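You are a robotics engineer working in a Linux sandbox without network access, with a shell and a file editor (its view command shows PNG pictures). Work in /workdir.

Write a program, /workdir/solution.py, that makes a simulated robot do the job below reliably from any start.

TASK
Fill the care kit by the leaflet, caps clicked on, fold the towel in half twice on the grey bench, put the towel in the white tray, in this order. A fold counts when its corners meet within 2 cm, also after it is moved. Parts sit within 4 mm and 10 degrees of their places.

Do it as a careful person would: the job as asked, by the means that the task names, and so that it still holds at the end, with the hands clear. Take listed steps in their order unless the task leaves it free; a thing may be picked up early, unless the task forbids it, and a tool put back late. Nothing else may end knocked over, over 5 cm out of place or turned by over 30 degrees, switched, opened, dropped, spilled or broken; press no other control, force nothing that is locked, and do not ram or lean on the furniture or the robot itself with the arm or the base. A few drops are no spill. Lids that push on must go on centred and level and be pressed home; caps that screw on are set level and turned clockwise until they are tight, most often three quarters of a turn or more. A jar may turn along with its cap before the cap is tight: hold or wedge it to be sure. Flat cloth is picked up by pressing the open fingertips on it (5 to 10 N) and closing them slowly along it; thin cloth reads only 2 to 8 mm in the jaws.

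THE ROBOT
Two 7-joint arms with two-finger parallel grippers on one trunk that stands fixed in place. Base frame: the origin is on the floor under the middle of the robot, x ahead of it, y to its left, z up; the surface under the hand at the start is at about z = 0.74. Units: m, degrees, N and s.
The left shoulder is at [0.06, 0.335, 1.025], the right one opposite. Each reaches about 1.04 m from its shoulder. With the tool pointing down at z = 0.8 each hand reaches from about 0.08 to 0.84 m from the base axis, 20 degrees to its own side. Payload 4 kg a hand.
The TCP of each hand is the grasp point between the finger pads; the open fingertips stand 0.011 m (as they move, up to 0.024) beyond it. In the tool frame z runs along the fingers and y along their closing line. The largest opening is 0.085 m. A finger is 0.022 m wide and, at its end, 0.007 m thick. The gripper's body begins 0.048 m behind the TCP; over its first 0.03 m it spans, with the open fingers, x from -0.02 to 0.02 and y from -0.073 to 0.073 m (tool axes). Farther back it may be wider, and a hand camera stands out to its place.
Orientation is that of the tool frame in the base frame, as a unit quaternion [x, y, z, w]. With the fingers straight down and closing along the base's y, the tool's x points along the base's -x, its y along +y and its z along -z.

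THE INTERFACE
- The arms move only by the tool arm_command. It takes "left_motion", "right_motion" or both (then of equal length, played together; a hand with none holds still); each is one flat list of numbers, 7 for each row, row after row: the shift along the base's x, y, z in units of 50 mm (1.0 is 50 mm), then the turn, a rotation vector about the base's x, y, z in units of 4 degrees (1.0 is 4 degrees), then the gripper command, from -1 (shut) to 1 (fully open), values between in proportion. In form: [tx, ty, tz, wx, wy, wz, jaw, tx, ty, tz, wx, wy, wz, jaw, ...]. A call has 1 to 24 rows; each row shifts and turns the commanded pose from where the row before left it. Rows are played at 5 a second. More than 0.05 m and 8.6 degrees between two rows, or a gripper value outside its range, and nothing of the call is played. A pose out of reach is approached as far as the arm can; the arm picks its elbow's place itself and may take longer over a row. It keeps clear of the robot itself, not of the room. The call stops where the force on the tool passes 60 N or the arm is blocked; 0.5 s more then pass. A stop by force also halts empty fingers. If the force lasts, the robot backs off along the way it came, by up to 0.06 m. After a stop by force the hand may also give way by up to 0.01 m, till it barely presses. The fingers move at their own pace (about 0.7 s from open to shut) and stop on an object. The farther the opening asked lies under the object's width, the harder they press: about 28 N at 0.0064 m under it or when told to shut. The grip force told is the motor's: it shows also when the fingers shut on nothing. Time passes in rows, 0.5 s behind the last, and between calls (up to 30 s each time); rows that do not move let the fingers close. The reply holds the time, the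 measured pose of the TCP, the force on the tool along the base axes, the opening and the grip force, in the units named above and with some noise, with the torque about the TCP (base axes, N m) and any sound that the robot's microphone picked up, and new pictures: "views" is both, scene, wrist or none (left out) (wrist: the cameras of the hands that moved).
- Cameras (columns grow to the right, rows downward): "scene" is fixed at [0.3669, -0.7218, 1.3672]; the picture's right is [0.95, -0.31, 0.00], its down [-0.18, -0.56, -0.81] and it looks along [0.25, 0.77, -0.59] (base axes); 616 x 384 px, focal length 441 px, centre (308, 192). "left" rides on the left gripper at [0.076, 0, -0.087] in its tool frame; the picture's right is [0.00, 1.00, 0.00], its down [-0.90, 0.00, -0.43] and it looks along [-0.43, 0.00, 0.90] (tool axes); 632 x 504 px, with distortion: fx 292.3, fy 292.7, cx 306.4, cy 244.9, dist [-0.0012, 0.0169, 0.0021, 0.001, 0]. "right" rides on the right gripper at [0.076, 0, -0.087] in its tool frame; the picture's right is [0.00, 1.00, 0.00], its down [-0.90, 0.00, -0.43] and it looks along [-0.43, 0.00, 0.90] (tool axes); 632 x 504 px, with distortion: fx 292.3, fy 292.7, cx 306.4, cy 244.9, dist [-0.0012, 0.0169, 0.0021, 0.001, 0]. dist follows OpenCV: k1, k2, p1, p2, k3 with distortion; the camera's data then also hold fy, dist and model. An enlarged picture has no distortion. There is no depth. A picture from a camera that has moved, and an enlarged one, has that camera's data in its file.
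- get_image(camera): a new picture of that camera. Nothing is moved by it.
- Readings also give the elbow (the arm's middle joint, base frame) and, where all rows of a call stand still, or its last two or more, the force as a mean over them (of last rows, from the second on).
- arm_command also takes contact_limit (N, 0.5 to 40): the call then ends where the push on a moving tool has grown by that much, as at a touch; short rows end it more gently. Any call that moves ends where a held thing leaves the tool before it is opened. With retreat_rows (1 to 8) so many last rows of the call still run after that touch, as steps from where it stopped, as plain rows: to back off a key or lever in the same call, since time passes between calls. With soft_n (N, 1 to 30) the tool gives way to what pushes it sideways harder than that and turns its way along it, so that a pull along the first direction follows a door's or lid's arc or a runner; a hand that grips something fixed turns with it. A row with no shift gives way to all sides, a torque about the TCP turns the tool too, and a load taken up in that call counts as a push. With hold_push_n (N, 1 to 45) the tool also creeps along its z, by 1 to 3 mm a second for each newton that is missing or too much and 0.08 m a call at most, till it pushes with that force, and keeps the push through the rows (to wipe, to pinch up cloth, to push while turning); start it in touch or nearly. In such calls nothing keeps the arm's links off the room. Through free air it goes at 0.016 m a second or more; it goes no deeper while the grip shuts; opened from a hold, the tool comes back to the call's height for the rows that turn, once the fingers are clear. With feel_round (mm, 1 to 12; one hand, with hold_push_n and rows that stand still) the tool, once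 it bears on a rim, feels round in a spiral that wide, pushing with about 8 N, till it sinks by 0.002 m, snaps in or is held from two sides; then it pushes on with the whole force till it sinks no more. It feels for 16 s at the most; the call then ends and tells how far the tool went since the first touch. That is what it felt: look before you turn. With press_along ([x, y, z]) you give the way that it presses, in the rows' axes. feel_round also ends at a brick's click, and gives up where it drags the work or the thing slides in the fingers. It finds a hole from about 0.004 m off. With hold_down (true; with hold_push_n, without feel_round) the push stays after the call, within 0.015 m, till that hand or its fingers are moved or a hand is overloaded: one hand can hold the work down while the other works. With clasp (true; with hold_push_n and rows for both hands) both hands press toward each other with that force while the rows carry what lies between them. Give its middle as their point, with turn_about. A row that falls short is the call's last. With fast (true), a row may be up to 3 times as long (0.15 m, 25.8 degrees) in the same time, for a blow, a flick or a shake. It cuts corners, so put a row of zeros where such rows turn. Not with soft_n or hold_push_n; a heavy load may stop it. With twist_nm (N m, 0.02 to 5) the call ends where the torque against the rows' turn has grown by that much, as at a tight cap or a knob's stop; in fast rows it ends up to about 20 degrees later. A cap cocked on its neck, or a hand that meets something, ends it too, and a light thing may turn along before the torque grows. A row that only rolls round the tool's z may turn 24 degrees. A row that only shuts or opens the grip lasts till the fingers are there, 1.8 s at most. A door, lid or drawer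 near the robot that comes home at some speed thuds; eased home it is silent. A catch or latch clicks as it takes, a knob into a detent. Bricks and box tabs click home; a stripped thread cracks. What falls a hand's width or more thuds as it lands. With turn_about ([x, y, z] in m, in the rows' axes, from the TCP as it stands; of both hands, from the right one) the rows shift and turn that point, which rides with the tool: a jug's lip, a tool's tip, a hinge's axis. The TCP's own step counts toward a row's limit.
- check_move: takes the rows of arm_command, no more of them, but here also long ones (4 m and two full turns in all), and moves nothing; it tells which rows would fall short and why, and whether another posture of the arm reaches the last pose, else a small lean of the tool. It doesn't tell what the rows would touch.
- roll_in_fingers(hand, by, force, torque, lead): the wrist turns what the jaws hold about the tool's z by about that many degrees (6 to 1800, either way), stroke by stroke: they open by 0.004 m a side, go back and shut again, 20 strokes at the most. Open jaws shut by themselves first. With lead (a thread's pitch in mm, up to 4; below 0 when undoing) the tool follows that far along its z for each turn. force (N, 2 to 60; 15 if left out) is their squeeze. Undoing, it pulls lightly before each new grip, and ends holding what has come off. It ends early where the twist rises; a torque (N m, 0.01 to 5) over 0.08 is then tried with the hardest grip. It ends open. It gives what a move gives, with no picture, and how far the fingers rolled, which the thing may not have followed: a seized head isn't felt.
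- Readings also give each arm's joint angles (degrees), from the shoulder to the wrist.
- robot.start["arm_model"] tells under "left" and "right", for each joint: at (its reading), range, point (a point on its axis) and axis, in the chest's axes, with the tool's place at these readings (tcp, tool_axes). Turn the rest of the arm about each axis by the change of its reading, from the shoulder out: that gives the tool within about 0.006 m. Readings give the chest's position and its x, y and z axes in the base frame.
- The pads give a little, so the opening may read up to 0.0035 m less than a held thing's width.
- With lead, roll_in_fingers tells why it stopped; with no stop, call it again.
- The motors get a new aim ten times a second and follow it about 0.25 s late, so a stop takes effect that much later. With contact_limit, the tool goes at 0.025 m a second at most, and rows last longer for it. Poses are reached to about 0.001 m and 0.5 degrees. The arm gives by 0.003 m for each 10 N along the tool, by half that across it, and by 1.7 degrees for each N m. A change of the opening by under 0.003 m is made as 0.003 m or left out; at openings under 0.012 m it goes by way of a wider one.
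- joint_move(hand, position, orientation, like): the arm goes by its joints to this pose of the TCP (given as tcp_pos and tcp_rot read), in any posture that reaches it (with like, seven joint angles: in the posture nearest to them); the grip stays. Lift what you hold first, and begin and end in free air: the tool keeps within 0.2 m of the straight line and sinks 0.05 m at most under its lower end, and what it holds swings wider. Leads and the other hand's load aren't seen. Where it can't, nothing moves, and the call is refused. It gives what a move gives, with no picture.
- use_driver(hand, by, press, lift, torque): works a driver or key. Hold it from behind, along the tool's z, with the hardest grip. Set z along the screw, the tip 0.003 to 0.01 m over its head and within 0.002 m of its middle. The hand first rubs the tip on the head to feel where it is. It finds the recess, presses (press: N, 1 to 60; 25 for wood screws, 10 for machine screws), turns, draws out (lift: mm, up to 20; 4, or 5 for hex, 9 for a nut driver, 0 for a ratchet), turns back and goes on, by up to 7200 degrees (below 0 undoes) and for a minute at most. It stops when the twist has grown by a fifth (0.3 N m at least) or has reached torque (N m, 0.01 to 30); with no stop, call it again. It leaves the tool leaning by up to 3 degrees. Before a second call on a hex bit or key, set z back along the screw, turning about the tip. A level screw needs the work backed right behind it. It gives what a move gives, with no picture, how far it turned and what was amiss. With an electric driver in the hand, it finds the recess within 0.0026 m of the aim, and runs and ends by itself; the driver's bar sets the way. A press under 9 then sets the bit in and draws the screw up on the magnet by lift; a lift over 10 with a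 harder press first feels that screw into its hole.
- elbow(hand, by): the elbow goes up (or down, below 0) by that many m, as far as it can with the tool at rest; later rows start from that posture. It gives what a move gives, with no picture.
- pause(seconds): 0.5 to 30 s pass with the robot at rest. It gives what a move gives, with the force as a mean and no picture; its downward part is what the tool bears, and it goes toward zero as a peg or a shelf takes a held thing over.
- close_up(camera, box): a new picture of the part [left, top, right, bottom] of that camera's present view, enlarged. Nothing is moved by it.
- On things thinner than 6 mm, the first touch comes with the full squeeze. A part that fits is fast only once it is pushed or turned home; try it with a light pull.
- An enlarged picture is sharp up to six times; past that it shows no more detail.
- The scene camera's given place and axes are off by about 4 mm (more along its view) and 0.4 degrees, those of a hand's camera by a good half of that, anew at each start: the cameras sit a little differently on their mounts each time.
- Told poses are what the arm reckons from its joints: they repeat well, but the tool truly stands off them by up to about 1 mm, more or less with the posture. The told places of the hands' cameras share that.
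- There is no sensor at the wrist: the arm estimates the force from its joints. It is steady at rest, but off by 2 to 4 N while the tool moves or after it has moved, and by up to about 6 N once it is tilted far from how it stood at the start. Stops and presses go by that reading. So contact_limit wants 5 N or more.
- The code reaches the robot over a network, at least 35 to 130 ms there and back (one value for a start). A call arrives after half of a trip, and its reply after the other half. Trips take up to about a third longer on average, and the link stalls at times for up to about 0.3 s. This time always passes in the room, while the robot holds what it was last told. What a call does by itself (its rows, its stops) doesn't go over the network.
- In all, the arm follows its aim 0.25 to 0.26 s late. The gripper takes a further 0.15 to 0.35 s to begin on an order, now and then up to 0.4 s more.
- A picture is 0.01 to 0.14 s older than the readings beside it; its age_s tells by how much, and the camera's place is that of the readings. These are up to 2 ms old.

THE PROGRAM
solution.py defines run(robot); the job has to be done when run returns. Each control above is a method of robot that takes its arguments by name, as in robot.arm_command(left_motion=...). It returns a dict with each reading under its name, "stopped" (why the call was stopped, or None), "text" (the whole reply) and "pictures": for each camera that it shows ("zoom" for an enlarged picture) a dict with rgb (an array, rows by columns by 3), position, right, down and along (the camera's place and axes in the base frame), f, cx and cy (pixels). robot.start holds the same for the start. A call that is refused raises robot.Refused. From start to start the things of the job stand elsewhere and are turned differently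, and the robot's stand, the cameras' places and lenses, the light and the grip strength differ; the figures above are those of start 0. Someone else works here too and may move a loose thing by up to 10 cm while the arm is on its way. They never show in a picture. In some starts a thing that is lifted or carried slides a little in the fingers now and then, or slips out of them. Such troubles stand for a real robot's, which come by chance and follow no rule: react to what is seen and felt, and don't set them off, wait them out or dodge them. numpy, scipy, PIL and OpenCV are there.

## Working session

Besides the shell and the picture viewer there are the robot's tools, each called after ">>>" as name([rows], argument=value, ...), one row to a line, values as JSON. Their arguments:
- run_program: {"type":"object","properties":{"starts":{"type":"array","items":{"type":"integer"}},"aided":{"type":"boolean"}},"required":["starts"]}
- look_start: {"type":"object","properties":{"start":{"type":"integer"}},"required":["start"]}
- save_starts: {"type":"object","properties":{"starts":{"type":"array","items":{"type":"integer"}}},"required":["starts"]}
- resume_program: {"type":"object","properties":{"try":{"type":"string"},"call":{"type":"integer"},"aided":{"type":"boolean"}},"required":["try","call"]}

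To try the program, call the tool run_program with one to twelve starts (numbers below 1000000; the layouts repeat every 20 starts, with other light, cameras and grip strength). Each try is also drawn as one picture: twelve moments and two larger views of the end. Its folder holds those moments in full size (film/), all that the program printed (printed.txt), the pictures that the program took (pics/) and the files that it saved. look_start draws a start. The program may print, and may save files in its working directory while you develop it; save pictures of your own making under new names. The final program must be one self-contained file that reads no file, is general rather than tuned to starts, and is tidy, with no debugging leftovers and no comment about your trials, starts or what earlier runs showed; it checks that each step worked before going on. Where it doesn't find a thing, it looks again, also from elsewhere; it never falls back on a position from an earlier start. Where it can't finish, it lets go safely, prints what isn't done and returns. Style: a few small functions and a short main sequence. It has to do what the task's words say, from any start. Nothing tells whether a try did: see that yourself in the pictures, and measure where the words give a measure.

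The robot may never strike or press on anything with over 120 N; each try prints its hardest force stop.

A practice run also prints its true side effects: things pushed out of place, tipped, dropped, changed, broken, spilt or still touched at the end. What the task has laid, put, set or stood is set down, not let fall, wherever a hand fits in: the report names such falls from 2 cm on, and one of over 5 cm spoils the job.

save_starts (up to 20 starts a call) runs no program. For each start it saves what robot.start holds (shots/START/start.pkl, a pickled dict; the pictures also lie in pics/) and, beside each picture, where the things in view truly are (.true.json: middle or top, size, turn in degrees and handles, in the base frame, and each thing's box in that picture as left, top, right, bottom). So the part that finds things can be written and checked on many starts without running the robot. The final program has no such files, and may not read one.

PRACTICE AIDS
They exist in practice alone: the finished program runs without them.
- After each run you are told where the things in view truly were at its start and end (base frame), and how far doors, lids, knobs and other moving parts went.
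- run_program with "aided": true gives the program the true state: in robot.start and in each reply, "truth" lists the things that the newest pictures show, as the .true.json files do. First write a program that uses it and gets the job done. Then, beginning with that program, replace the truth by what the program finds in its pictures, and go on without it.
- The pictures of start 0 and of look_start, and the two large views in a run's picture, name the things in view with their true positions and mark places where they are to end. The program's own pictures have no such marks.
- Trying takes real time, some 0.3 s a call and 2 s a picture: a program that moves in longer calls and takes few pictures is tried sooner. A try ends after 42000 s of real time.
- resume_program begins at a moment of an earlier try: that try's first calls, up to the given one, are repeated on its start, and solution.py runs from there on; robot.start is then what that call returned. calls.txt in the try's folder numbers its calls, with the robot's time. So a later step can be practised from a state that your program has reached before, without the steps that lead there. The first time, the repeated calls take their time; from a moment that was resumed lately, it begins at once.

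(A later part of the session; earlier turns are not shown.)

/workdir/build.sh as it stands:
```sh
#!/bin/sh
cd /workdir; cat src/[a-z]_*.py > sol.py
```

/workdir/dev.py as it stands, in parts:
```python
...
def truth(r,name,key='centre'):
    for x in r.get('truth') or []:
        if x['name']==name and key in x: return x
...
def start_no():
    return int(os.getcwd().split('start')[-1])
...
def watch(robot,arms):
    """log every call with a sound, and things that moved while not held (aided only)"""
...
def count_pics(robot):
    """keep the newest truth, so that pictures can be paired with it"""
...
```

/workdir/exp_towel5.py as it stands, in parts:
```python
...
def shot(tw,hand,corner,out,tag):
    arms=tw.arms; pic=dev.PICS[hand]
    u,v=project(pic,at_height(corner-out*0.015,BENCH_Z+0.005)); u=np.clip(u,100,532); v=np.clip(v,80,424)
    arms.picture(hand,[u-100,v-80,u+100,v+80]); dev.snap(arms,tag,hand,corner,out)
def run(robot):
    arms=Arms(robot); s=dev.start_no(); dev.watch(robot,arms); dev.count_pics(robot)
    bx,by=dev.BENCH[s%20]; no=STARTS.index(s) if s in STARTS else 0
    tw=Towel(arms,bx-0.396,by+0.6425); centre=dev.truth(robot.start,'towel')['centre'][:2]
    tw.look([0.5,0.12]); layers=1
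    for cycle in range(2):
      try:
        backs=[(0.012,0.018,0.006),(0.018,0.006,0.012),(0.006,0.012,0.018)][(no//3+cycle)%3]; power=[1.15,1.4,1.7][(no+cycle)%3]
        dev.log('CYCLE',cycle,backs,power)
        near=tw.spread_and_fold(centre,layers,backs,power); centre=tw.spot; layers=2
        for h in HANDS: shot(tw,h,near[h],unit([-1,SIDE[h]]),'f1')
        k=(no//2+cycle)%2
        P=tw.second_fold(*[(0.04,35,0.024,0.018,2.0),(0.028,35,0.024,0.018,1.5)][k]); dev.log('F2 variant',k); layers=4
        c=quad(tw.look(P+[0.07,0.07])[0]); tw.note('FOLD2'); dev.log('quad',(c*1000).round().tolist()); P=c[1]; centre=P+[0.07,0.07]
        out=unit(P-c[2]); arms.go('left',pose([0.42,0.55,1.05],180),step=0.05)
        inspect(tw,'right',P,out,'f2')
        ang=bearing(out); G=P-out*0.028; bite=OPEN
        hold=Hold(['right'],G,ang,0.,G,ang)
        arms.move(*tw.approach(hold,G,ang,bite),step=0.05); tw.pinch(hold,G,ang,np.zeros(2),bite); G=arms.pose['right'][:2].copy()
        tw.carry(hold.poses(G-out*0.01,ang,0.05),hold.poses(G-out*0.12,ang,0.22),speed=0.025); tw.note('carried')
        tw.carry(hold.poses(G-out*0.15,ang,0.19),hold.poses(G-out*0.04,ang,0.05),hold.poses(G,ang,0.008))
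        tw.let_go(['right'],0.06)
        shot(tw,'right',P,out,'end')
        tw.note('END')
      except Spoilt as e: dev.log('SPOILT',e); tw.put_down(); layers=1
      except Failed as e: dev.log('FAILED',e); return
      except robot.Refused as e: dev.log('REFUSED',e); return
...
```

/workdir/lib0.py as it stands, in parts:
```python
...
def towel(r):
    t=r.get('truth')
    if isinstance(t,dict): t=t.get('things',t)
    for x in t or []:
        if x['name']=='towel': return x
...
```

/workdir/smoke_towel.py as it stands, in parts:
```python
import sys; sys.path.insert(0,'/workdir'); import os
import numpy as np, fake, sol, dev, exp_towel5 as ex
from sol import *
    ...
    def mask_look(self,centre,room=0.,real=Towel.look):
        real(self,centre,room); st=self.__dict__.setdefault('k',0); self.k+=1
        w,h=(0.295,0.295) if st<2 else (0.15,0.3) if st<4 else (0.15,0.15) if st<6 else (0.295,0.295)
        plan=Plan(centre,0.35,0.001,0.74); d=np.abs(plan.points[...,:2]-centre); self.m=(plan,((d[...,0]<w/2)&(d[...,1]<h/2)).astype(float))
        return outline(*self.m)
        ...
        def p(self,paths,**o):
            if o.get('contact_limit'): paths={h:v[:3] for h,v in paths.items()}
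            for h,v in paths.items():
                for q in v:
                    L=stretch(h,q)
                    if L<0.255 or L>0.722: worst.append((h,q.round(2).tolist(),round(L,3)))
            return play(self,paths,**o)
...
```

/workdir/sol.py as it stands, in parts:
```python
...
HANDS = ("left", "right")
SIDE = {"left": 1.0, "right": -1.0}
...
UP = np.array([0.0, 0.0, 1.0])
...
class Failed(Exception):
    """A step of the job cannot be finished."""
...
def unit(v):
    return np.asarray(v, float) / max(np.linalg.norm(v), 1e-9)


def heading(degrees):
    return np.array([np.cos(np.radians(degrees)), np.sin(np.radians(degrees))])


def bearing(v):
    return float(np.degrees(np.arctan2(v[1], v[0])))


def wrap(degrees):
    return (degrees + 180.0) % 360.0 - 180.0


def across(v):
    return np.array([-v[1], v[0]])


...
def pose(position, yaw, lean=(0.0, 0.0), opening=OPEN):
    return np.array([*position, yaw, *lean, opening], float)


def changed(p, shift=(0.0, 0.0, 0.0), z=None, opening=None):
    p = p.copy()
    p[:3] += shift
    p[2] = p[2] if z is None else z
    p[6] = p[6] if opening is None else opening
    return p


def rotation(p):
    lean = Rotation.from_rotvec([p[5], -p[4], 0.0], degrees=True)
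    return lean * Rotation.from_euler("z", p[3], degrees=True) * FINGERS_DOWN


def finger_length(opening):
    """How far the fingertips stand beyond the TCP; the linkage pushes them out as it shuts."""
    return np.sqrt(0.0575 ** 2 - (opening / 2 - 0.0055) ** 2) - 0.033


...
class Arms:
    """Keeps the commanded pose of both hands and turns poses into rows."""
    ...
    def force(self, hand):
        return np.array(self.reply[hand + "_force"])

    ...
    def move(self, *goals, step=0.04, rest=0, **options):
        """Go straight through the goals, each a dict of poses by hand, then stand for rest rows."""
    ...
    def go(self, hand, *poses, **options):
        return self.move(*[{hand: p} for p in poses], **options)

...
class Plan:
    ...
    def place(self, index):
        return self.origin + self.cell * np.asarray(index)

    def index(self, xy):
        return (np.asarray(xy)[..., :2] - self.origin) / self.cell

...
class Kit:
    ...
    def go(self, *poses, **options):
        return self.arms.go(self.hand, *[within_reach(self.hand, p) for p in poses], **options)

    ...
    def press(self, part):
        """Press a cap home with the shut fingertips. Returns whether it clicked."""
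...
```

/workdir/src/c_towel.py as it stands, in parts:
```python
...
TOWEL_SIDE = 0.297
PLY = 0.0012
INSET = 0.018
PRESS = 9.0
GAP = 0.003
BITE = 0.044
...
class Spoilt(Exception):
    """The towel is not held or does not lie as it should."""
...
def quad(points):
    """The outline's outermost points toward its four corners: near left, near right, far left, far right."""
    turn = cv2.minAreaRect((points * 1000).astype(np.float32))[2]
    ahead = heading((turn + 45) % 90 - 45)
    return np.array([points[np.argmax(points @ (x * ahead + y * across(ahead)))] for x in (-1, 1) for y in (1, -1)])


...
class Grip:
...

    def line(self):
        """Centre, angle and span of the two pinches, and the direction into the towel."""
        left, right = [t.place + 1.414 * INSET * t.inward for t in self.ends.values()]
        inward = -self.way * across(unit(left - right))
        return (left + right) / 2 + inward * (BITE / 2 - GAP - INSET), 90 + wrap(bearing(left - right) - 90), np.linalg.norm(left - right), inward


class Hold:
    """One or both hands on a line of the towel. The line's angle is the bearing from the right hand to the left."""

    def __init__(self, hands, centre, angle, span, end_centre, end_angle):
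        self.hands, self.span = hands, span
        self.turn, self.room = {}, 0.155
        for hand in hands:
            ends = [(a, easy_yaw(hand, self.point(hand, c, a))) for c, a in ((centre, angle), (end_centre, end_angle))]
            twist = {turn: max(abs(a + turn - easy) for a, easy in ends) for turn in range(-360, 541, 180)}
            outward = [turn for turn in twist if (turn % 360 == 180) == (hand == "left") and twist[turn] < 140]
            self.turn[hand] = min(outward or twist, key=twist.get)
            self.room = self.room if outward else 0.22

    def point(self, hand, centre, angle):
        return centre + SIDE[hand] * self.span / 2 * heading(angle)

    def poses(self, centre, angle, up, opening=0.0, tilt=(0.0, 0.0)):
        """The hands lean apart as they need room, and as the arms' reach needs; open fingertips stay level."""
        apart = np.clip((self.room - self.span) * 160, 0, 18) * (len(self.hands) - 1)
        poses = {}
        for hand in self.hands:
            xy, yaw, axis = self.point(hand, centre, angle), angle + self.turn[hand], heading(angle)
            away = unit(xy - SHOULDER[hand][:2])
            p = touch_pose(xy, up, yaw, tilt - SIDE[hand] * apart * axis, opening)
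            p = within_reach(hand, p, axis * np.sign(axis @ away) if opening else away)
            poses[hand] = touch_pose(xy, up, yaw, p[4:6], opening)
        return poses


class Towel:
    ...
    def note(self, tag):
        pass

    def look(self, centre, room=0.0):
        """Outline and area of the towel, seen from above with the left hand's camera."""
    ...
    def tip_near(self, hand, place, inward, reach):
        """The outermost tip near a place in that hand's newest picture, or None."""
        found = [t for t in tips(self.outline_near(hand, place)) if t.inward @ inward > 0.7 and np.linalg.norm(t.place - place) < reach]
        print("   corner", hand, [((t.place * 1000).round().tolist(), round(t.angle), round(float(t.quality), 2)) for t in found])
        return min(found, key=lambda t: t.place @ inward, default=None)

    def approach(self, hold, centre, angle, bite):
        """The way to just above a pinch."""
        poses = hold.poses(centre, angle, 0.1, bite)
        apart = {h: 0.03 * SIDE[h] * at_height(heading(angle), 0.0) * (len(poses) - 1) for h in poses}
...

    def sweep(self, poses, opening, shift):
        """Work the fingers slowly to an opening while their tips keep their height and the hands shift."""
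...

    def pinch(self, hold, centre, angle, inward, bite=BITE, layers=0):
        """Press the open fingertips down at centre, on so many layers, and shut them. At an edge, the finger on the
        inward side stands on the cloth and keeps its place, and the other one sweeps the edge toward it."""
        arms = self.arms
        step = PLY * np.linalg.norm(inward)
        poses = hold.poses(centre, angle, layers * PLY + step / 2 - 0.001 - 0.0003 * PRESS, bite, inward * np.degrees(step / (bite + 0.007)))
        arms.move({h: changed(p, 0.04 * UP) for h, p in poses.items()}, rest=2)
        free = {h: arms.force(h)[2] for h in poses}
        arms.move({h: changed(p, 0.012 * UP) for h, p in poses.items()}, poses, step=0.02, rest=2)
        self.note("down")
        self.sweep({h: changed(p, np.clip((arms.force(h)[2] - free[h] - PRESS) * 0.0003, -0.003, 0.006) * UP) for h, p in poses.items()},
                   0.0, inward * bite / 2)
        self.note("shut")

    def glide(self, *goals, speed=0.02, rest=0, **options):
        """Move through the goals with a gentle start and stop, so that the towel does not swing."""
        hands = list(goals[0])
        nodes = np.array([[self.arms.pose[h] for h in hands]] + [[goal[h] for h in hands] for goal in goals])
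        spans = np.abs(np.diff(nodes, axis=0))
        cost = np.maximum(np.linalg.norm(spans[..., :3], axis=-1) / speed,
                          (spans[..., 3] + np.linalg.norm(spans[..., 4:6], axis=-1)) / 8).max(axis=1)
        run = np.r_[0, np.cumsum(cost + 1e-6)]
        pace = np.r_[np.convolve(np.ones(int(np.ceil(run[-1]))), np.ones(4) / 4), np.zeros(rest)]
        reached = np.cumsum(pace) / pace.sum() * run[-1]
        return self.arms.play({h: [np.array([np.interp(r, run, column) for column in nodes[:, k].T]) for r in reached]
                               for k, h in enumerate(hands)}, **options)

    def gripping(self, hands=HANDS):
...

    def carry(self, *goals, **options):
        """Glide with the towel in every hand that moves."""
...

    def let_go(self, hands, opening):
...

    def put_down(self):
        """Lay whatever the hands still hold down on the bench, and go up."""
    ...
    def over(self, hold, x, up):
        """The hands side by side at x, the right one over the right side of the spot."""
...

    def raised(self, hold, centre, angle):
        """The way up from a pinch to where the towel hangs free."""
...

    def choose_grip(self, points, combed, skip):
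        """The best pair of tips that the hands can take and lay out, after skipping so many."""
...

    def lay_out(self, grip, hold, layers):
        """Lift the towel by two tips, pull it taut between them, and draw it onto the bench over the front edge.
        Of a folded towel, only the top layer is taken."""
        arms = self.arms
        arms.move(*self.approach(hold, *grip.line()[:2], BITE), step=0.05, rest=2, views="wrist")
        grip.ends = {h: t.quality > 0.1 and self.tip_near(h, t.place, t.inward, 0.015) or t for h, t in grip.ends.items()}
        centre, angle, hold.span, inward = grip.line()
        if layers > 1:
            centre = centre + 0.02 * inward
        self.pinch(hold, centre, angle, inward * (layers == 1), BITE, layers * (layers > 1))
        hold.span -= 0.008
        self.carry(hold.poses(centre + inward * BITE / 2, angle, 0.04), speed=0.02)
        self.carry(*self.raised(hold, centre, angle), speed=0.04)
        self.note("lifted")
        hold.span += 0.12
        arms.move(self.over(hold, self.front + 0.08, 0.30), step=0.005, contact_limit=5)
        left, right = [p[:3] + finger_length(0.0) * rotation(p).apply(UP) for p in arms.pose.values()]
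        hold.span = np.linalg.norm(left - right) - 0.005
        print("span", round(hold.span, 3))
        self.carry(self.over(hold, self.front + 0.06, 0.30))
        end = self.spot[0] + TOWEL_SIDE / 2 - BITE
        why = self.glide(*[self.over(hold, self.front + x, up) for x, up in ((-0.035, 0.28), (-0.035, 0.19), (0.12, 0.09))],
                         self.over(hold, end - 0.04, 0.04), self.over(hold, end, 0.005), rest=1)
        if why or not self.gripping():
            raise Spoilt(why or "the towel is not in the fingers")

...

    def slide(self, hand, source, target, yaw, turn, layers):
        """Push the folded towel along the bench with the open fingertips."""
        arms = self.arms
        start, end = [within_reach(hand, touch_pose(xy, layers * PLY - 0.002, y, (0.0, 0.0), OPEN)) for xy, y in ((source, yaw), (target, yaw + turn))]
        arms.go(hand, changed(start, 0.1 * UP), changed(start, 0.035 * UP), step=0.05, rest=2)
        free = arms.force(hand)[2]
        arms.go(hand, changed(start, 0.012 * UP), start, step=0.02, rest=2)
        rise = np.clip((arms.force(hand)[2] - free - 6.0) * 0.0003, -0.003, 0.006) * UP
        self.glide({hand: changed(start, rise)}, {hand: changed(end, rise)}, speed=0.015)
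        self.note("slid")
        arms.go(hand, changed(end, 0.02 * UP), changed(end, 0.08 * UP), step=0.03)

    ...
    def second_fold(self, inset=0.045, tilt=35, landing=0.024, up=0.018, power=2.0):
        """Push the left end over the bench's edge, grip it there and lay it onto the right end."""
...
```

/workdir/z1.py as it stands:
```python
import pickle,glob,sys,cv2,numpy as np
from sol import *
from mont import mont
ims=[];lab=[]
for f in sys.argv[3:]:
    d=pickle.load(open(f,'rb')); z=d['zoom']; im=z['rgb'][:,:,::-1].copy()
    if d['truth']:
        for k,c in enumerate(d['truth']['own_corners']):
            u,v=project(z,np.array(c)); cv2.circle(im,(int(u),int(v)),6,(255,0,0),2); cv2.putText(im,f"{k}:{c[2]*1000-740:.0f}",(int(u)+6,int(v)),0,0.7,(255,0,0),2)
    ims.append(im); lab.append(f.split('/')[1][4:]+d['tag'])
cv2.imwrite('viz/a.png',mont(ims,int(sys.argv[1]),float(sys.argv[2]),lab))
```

View /workdir/viz/a.png

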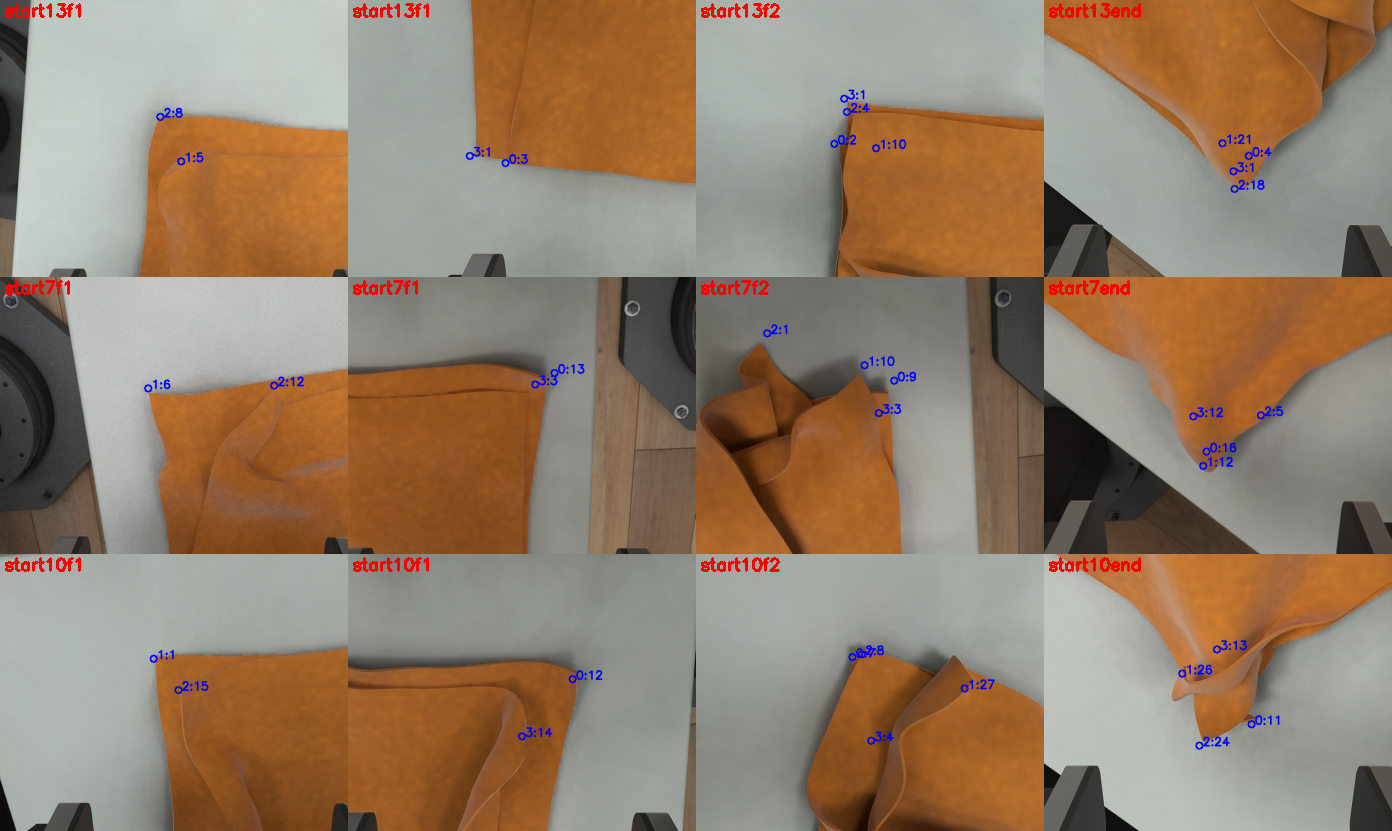

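```bash
cd /workdir && python3 - <<'EOF'
s=open('/workdir/src/c_towel.py').read()
def between(a,b): return s[s.index(a):s.index(b)]
s=s.replace(between('    def line(self):','class Hold:'),'''    def line(self, flap=-GAP, inset=INSET, bite=BITE):
        """Centre, angle and span of two pinches whose outer fingers have flap of the towel before them,
        and the direction into the towel."""
        left, right = [t.place + 1.414 * inset * t.inward for t in self.ends.values()]
        inward = -self.way * across(unit(left - right))
        return (left + right) / 2 + inward * (bite / 2 + flap - inset), 90 + wrap(bearing(left - right) - 90), np.linalg.norm(left - right), inward


''')
s=s.replace(between('    def pinch(self','    def glide('),'''    def press(self, poses, force):
        """Set the fingertips down. Returns the poses in which they press with that force."""
        arms = self.arms
        arms.move({h: changed(p, 0.025 * UP) for h, p in poses.items()}, step=0.025, rest=2)
        free = {h: arms.force(h)[2] for h in poses}
        poses = {h: changed(p, -(0.001 + 0.0003 * force) * UP) for h, p in poses.items()}
        arms.move({h: changed(p, 0.012 * UP) for h, p in poses.items()}, poses, step=0.02, rest=2)
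        self.note("down")
        return {h: changed(p, np.clip((arms.force(h)[2] - free[h] - force) * 0.0003, -0.003, 0.006) * UP) for h, p in poses.items()}

    def pinch(self, hold, centre, angle, inward, bite, layers):
        """Press the open fingertips down at centre, the outer and the inner one on so many layers, and shut them.
        The finger on the inward side keeps its place."""
        tilt = inward * np.degrees((layers[1] - layers[0]) * PLY / (bite + 0.007))
        self.sweep(self.press(hold.poses(centre, angle, np.mean(layers) * PLY, bite, tilt), PRESS), 0.0, inward * bite / 2)
        self.note("shut")

''')
s=s.replace(between('    def lay_out(self','    def slide('),'''    def lay_out(self, grip, hold, flap=-GAP, inset=INSET, bite=BITE):
        """Lift the towel by two tips, pull it taut between them, and draw it onto the bench over the front edge."""
        arms = self.arms
        arms.move(*self.approach(hold, *grip.line(flap, inset, bite)[:2], bite), step=0.05, rest=2, views="wrist")
        grip.ends = {h: t.quality > 0.1 and self.tip_near(h, t.place, t.inward, 0.015) or t for h, t in grip.ends.items()}
        centre, angle, hold.span, inward = grip.line(flap, inset, bite)
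        self.pinch(hold, centre, angle, inward, bite, (flap > 0, 1))
        hold.span -= 0.008
        self.carry(hold.poses(centre + inward * bite / 2, angle, 0.04), speed=0.02)
        self.carry(*self.raised(hold, centre, angle), speed=0.04)
        self.note("lifted")
        hold.span += 0.12
        arms.move(self.over(hold, self.front + 0.08, 0.30), step=0.005, contact_limit=5)
        left, right = [p[:3] + finger_length(0.0) * rotation(p).apply(UP) for p in arms.pose.values()]
        hold.span = np.linalg.norm(left - right) - 0.005
        print("span", round(hold.span, 3))
        self.carry(self.over(hold, self.front + 0.06, 0.30))
        end = self.spot[0] + TOWEL_SIDE / 2 - bite - flap
        why = self.glide(*[self.over(hold, self.front + x, up) for x, up in ((-0.035, 0.28), (-0.035, 0.19 - max(flap, 0.0)), (0.12, 0.09))],
                         self.over(hold, end - 0.015, 0.05), rest=1)
        if why or not self.gripping():
            raise Spoilt(why or "the towel is not in the fingers")

    def leave_flat(self, hold):
        """Lay the edge that the hands hold down ahead, and let go."""
        self.glide(self.over(hold, self.arms.pose["left"][0] + 0.02, 0.005), rest=1)
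        self.let_go(HANDS, 0.06)

    def first_fold(self, hold, flap, inset, bite, force):
        """Lay the far edge, which the hands hold, onto the near one, and undo the pinches the way they were made.
        Returns the near corners, or None if the towel is not open."""
        arms = self.arms
        far = {h: (p[:3] + finger_length(0.0) * rotation(p).apply(UP))[:2] for h, p in arms.pose.items()}
        near = {h: far[h] + (flap + bite + 0.012 - TOWEL_SIDE) * X + SIDE[h] * inset * Y for h in HANDS}
        widest = hold.span + 0.003

        def landing(back=0.0, up=0.0):
            line = near["left"] - near["right"]
            hold.span = min(np.linalg.norm(line) - 2 * inset, widest)
            inward = -across(unit(line))
            return hold.poses((near["left"] + near["right"]) / 2 + (flap + bite + back) * inward, bearing(line), up), inward

        def arc(turns):
            radius = TOWEL_SIDE / 2 - flap - bite
            return [landing(radius * (1 + heading(turn)[0]), 0.008 + 0.85 * radius * heading(turn)[1])[0] for turn in turns]

        for turns, reach in ((range(45, 91, 15), 0.04), (range(105, 171, 15), 0.03)):
            self.carry(*arc(turns), rest=1, views="wrist")
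            self.note("arc")
            seen = {h: self.tip_near(h, near[h], unit(X - SIDE[h] * Y), reach) for h in HANDS}
            if None in seen.values():
                self.carry(*arc(range(turns[-1] - 15, 44, -15)), self.over(hold, far["left"][0], 0.05))
                return None
            print("moved", [((seen[h].place - near[h]) * 1000).round().tolist() for h in HANDS])
            near = {h: tip.place for h, tip in seen.items()}
        poses, inward = landing(up=2 * PLY)
        self.sweep(self.press(poses, force), bite + 0.002, -inward * bite / 2)
        self.note("undone")
        arms.move(*[{h: changed(arms.pose[h], up * UP) for h in HANDS} for up in (0.02, 0.08)], step=0.02, rest=1, views="wrist")
        self.note("open")
        return near

    def spread_and_fold(self, centre, flap, inset, bite, force):
        """Lay the towel out till it lies open, and fold it once. Returns the near corners."""
        best, stalled, combed = 0.0, 0, False
        for _ in range(3):
            points, area = self.look(centre)
            self.note(f"look area {area:.4f}")
            centre, best, stalled = self.spot, max(best, area), 0 if area > best + 0.003 or area > 0.078 else stalled + 1
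            worth, grip, hold = self.choose_grip(points, combed, stalled // 2 % 2)
            try:
                self.lay_out(grip, hold, *(flap, inset, bite) * int(worth > 3))
                self.note("drawn")
                near = worth > 3 and hold.span > 0.25 and self.first_fold(hold, flap, inset, bite, force)
                if near:
                    return near
                self.leave_flat(hold)
                combed = True
            except Spoilt as trouble:
                print("SPOILT", trouble)
                self.put_down()
                combed = False
        raise Failed("the towel could not be spread out")

''')
open('/workdir/src/c_towel.py','w').write(s)
d=open('/workdir/exp_towel5.py').read()
d=d[:d.index('def run(robot):')]+'''def run(robot):
    arms=Arms(robot); s=dev.start_no(); dev.watch(robot,arms); dev.count_pics(robot)
    bx,by=dev.BENCH[s%20]; no=STARTS.index(s) if s in STARTS else 0
    tw=Towel(arms,bx-0.396,by+0.6425); centre=dev.truth(robot.start,'towel')['centre'][:2]
    try:
        v=([0.010,0.016,0.024][no%3],0.011,[0.044,0.032][no//3%2],[8.0,4.0][no//6%2])
        dev.log('CYCLE',v)
        near=tw.spread_and_fold(centre,*v); centre=tw.spot
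        for h in HANDS: shot(tw,h,near[h],unit([-1,SIDE[h]]),'f1')
        k=no%2
        P=tw.second_fold(*[(0.035,35,0.024,0.018,2.0),(0.025,35,0.024,0.018,1.5)][k]); dev.log('F2 variant',k)
        c=quad(tw.look(P+[0.07,0.07])[0]); tw.note('FOLD2'); dev.log('quad',(c*1000).round().tolist())
    except Spoilt as e: dev.log('SPOILT',e); tw.put_down()
    except Failed as e: dev.log('FAILED',e); return
    except robot.Refused as e: dev.log('REFUSED',e); return
STARTS=[0,1,2,5,6,7,8,10,11,13,18,19]
'''
open('/workdir/exp_towel6.py','w').write(d)
EOF
./build.sh; sed -i 's/exp_towel5/exp_towel6/' smoke_towel.py; sed -i 's/if st<2 else (0.15,0.3) if st<4/if st<1 else (0.15,0.3) if st<3/' smoke_towel.py; python3 smoke_towel.py | cut -c1-300;  grep -v '^      \[' /tmp/fake_start10/log.txt | cut -c1-150 | head -24
```

```text
10 31 73 0 []
7 32 71 0 []
18 32 71 0 []
6 30 69 0 []
CYCLE (0.016, 0.011, 0.044, 4.0)
look area 0.0864 t6.2 real0 stop=None |l [0.335, -0.045, 1.092] F[0.0, 0.0, 0.0] w85.0 |r [0.48, -0.425, 1.02] F[0.0, 0.0, 0.0] w85.0
[([249.0, -192.0], 90, 1.0), ([543.0, -192.0], 90, 1.0), ([543.0, 102.0], 90, 1.0), ([249.0, 102.0], 90, 1.0)]
option 5.22 [268.0, -45.0] 90 0.258 {'left': 0, 'right': 0} True
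down       t13.1 real0 stop=None |l [0.287, 0.091, 0.76] F[0.0, 0.0, 0.0] w44.0 |r [0.287, -0.181, 0.76] F[0.0, 0.0, 0.0] w44.0
shut       t15.4 real0 stop=None |l [0.309, 0.091, 0.759] F[0.0, 0.0, 0.0] w1.6 |r [0.309, -0.181, 0.759] F[0.0, 0.0, 0.0] w1.6
lifted     t19.8 real0 stop=None |l [0.282, 0.204, 1.064] F[0.0, 0.0, 0.0] w1.6 |r [0.282, -0.06, 1.064] F[0.0, 0.0, 0.0] w1.6
span 0.289
drawn      t29.8 real0 stop=None |l [0.499, 0.216, 0.814] F[0.0, 0.0, 0.0] w1.6 |r [0.499, -0.073, 0.814] F[0.0, 0.0, 0.0] w1.6
arc        t32.1 real0 stop=None |l [0.423, 0.216, 0.848] F[0.0, 0.0, 0.0] w1.6 |r [0.422, -0.073, 0.848] F[0.0, 0.0, 0.0] w1.6
moved [[0.0, 0.0], [0.0, 0.0]]
arc        t34.6 real0 stop=None |l [0.337, 0.216, 0.792] F[0.0, 0.0, 0.0] w1.6 |r [0.337, -0.073, 0.792] F[0.0, 0.0, 0.0] w1.6
moved [[0.0, 0.0], [0.0, 0.0]]
down       t37.0 real0 stop=None |l [0.334, 0.216, 0.764] F[0.0, 0.0, 0.0] w1.6 |r [0.334, -0.073, 0.764] F[0.0, 0.0, 0.0] w1.6
undone     t39.3 real0 stop=None |l [0.312, 0.216, 0.761] F[0.0, 0.0, 0.0] w46.0 |r [0.312, -0.073, 0.761] F[0.0, 0.0, 0.0] w46.0
open       t40.8 real0 stop=None |l [0.312, 0.216, 0.841] F[0.0, 0.0, 0.0] w46.0 |r [0.312, -0.073, 0.841] F[0.0, 0.0, 0.0] w46.0
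FOLD1      t44.3 real0 stop=None |l [0.289, 0.072, 1.092] F[0.0, 0.0, 0.0] w85.0 |r [0.48, -0.308, 1.02] F[0.0, 0.0, 0.0] w85.0
slid       t51.6 real0 stop=None |l [0.349, 0.232, 0.75] F[0.0, 0.0, 0.0] w85.0 |r [0.48, -0.308, 1.02] F[0.0, 0.0, 0.0] w85.0
overhang   t54.6 real0 stop=None |l [0.349, 0.09, 1.092] F[0.0, 0.0, 0.0] w85.0 |r [0.48, -0.55, 1.02] F[0.0, 0.0, 0.0] w85.0
quad [[276.0, 301.0], [276.0, 3.0], [424.0, 301.0], [424.0, 3.0]]
gripped    t63.3 real0 stop=None |l [0.301, 0.272, 0.777] F[0.0, 0.0, 0.0] w1.6 |r [0.48, -0.55, 1.02] F[0.0, 0.0, 0.0] w85.0
over       t68.2 real0 stop=None |l [0.301, 0.013, 0.778] F[0.0, 0.0, 0.0] w1.6 |r [0.48, -0.55, 1.02] F[0.0, 0.0, 0.0] w85.0
off        t71.0 real0 stop=None |l [0.301, -0.01, 0.87] F[0.0, 0.0, 0.0] w18.0 |r [0.48, -0.55, 1.02] F[0.0, 0.0, 0.0] w85.0
F2 variant 1
```

```bash
cd /workdir && cp exp_towel6.py solution.py
```

```text
(no output)
```

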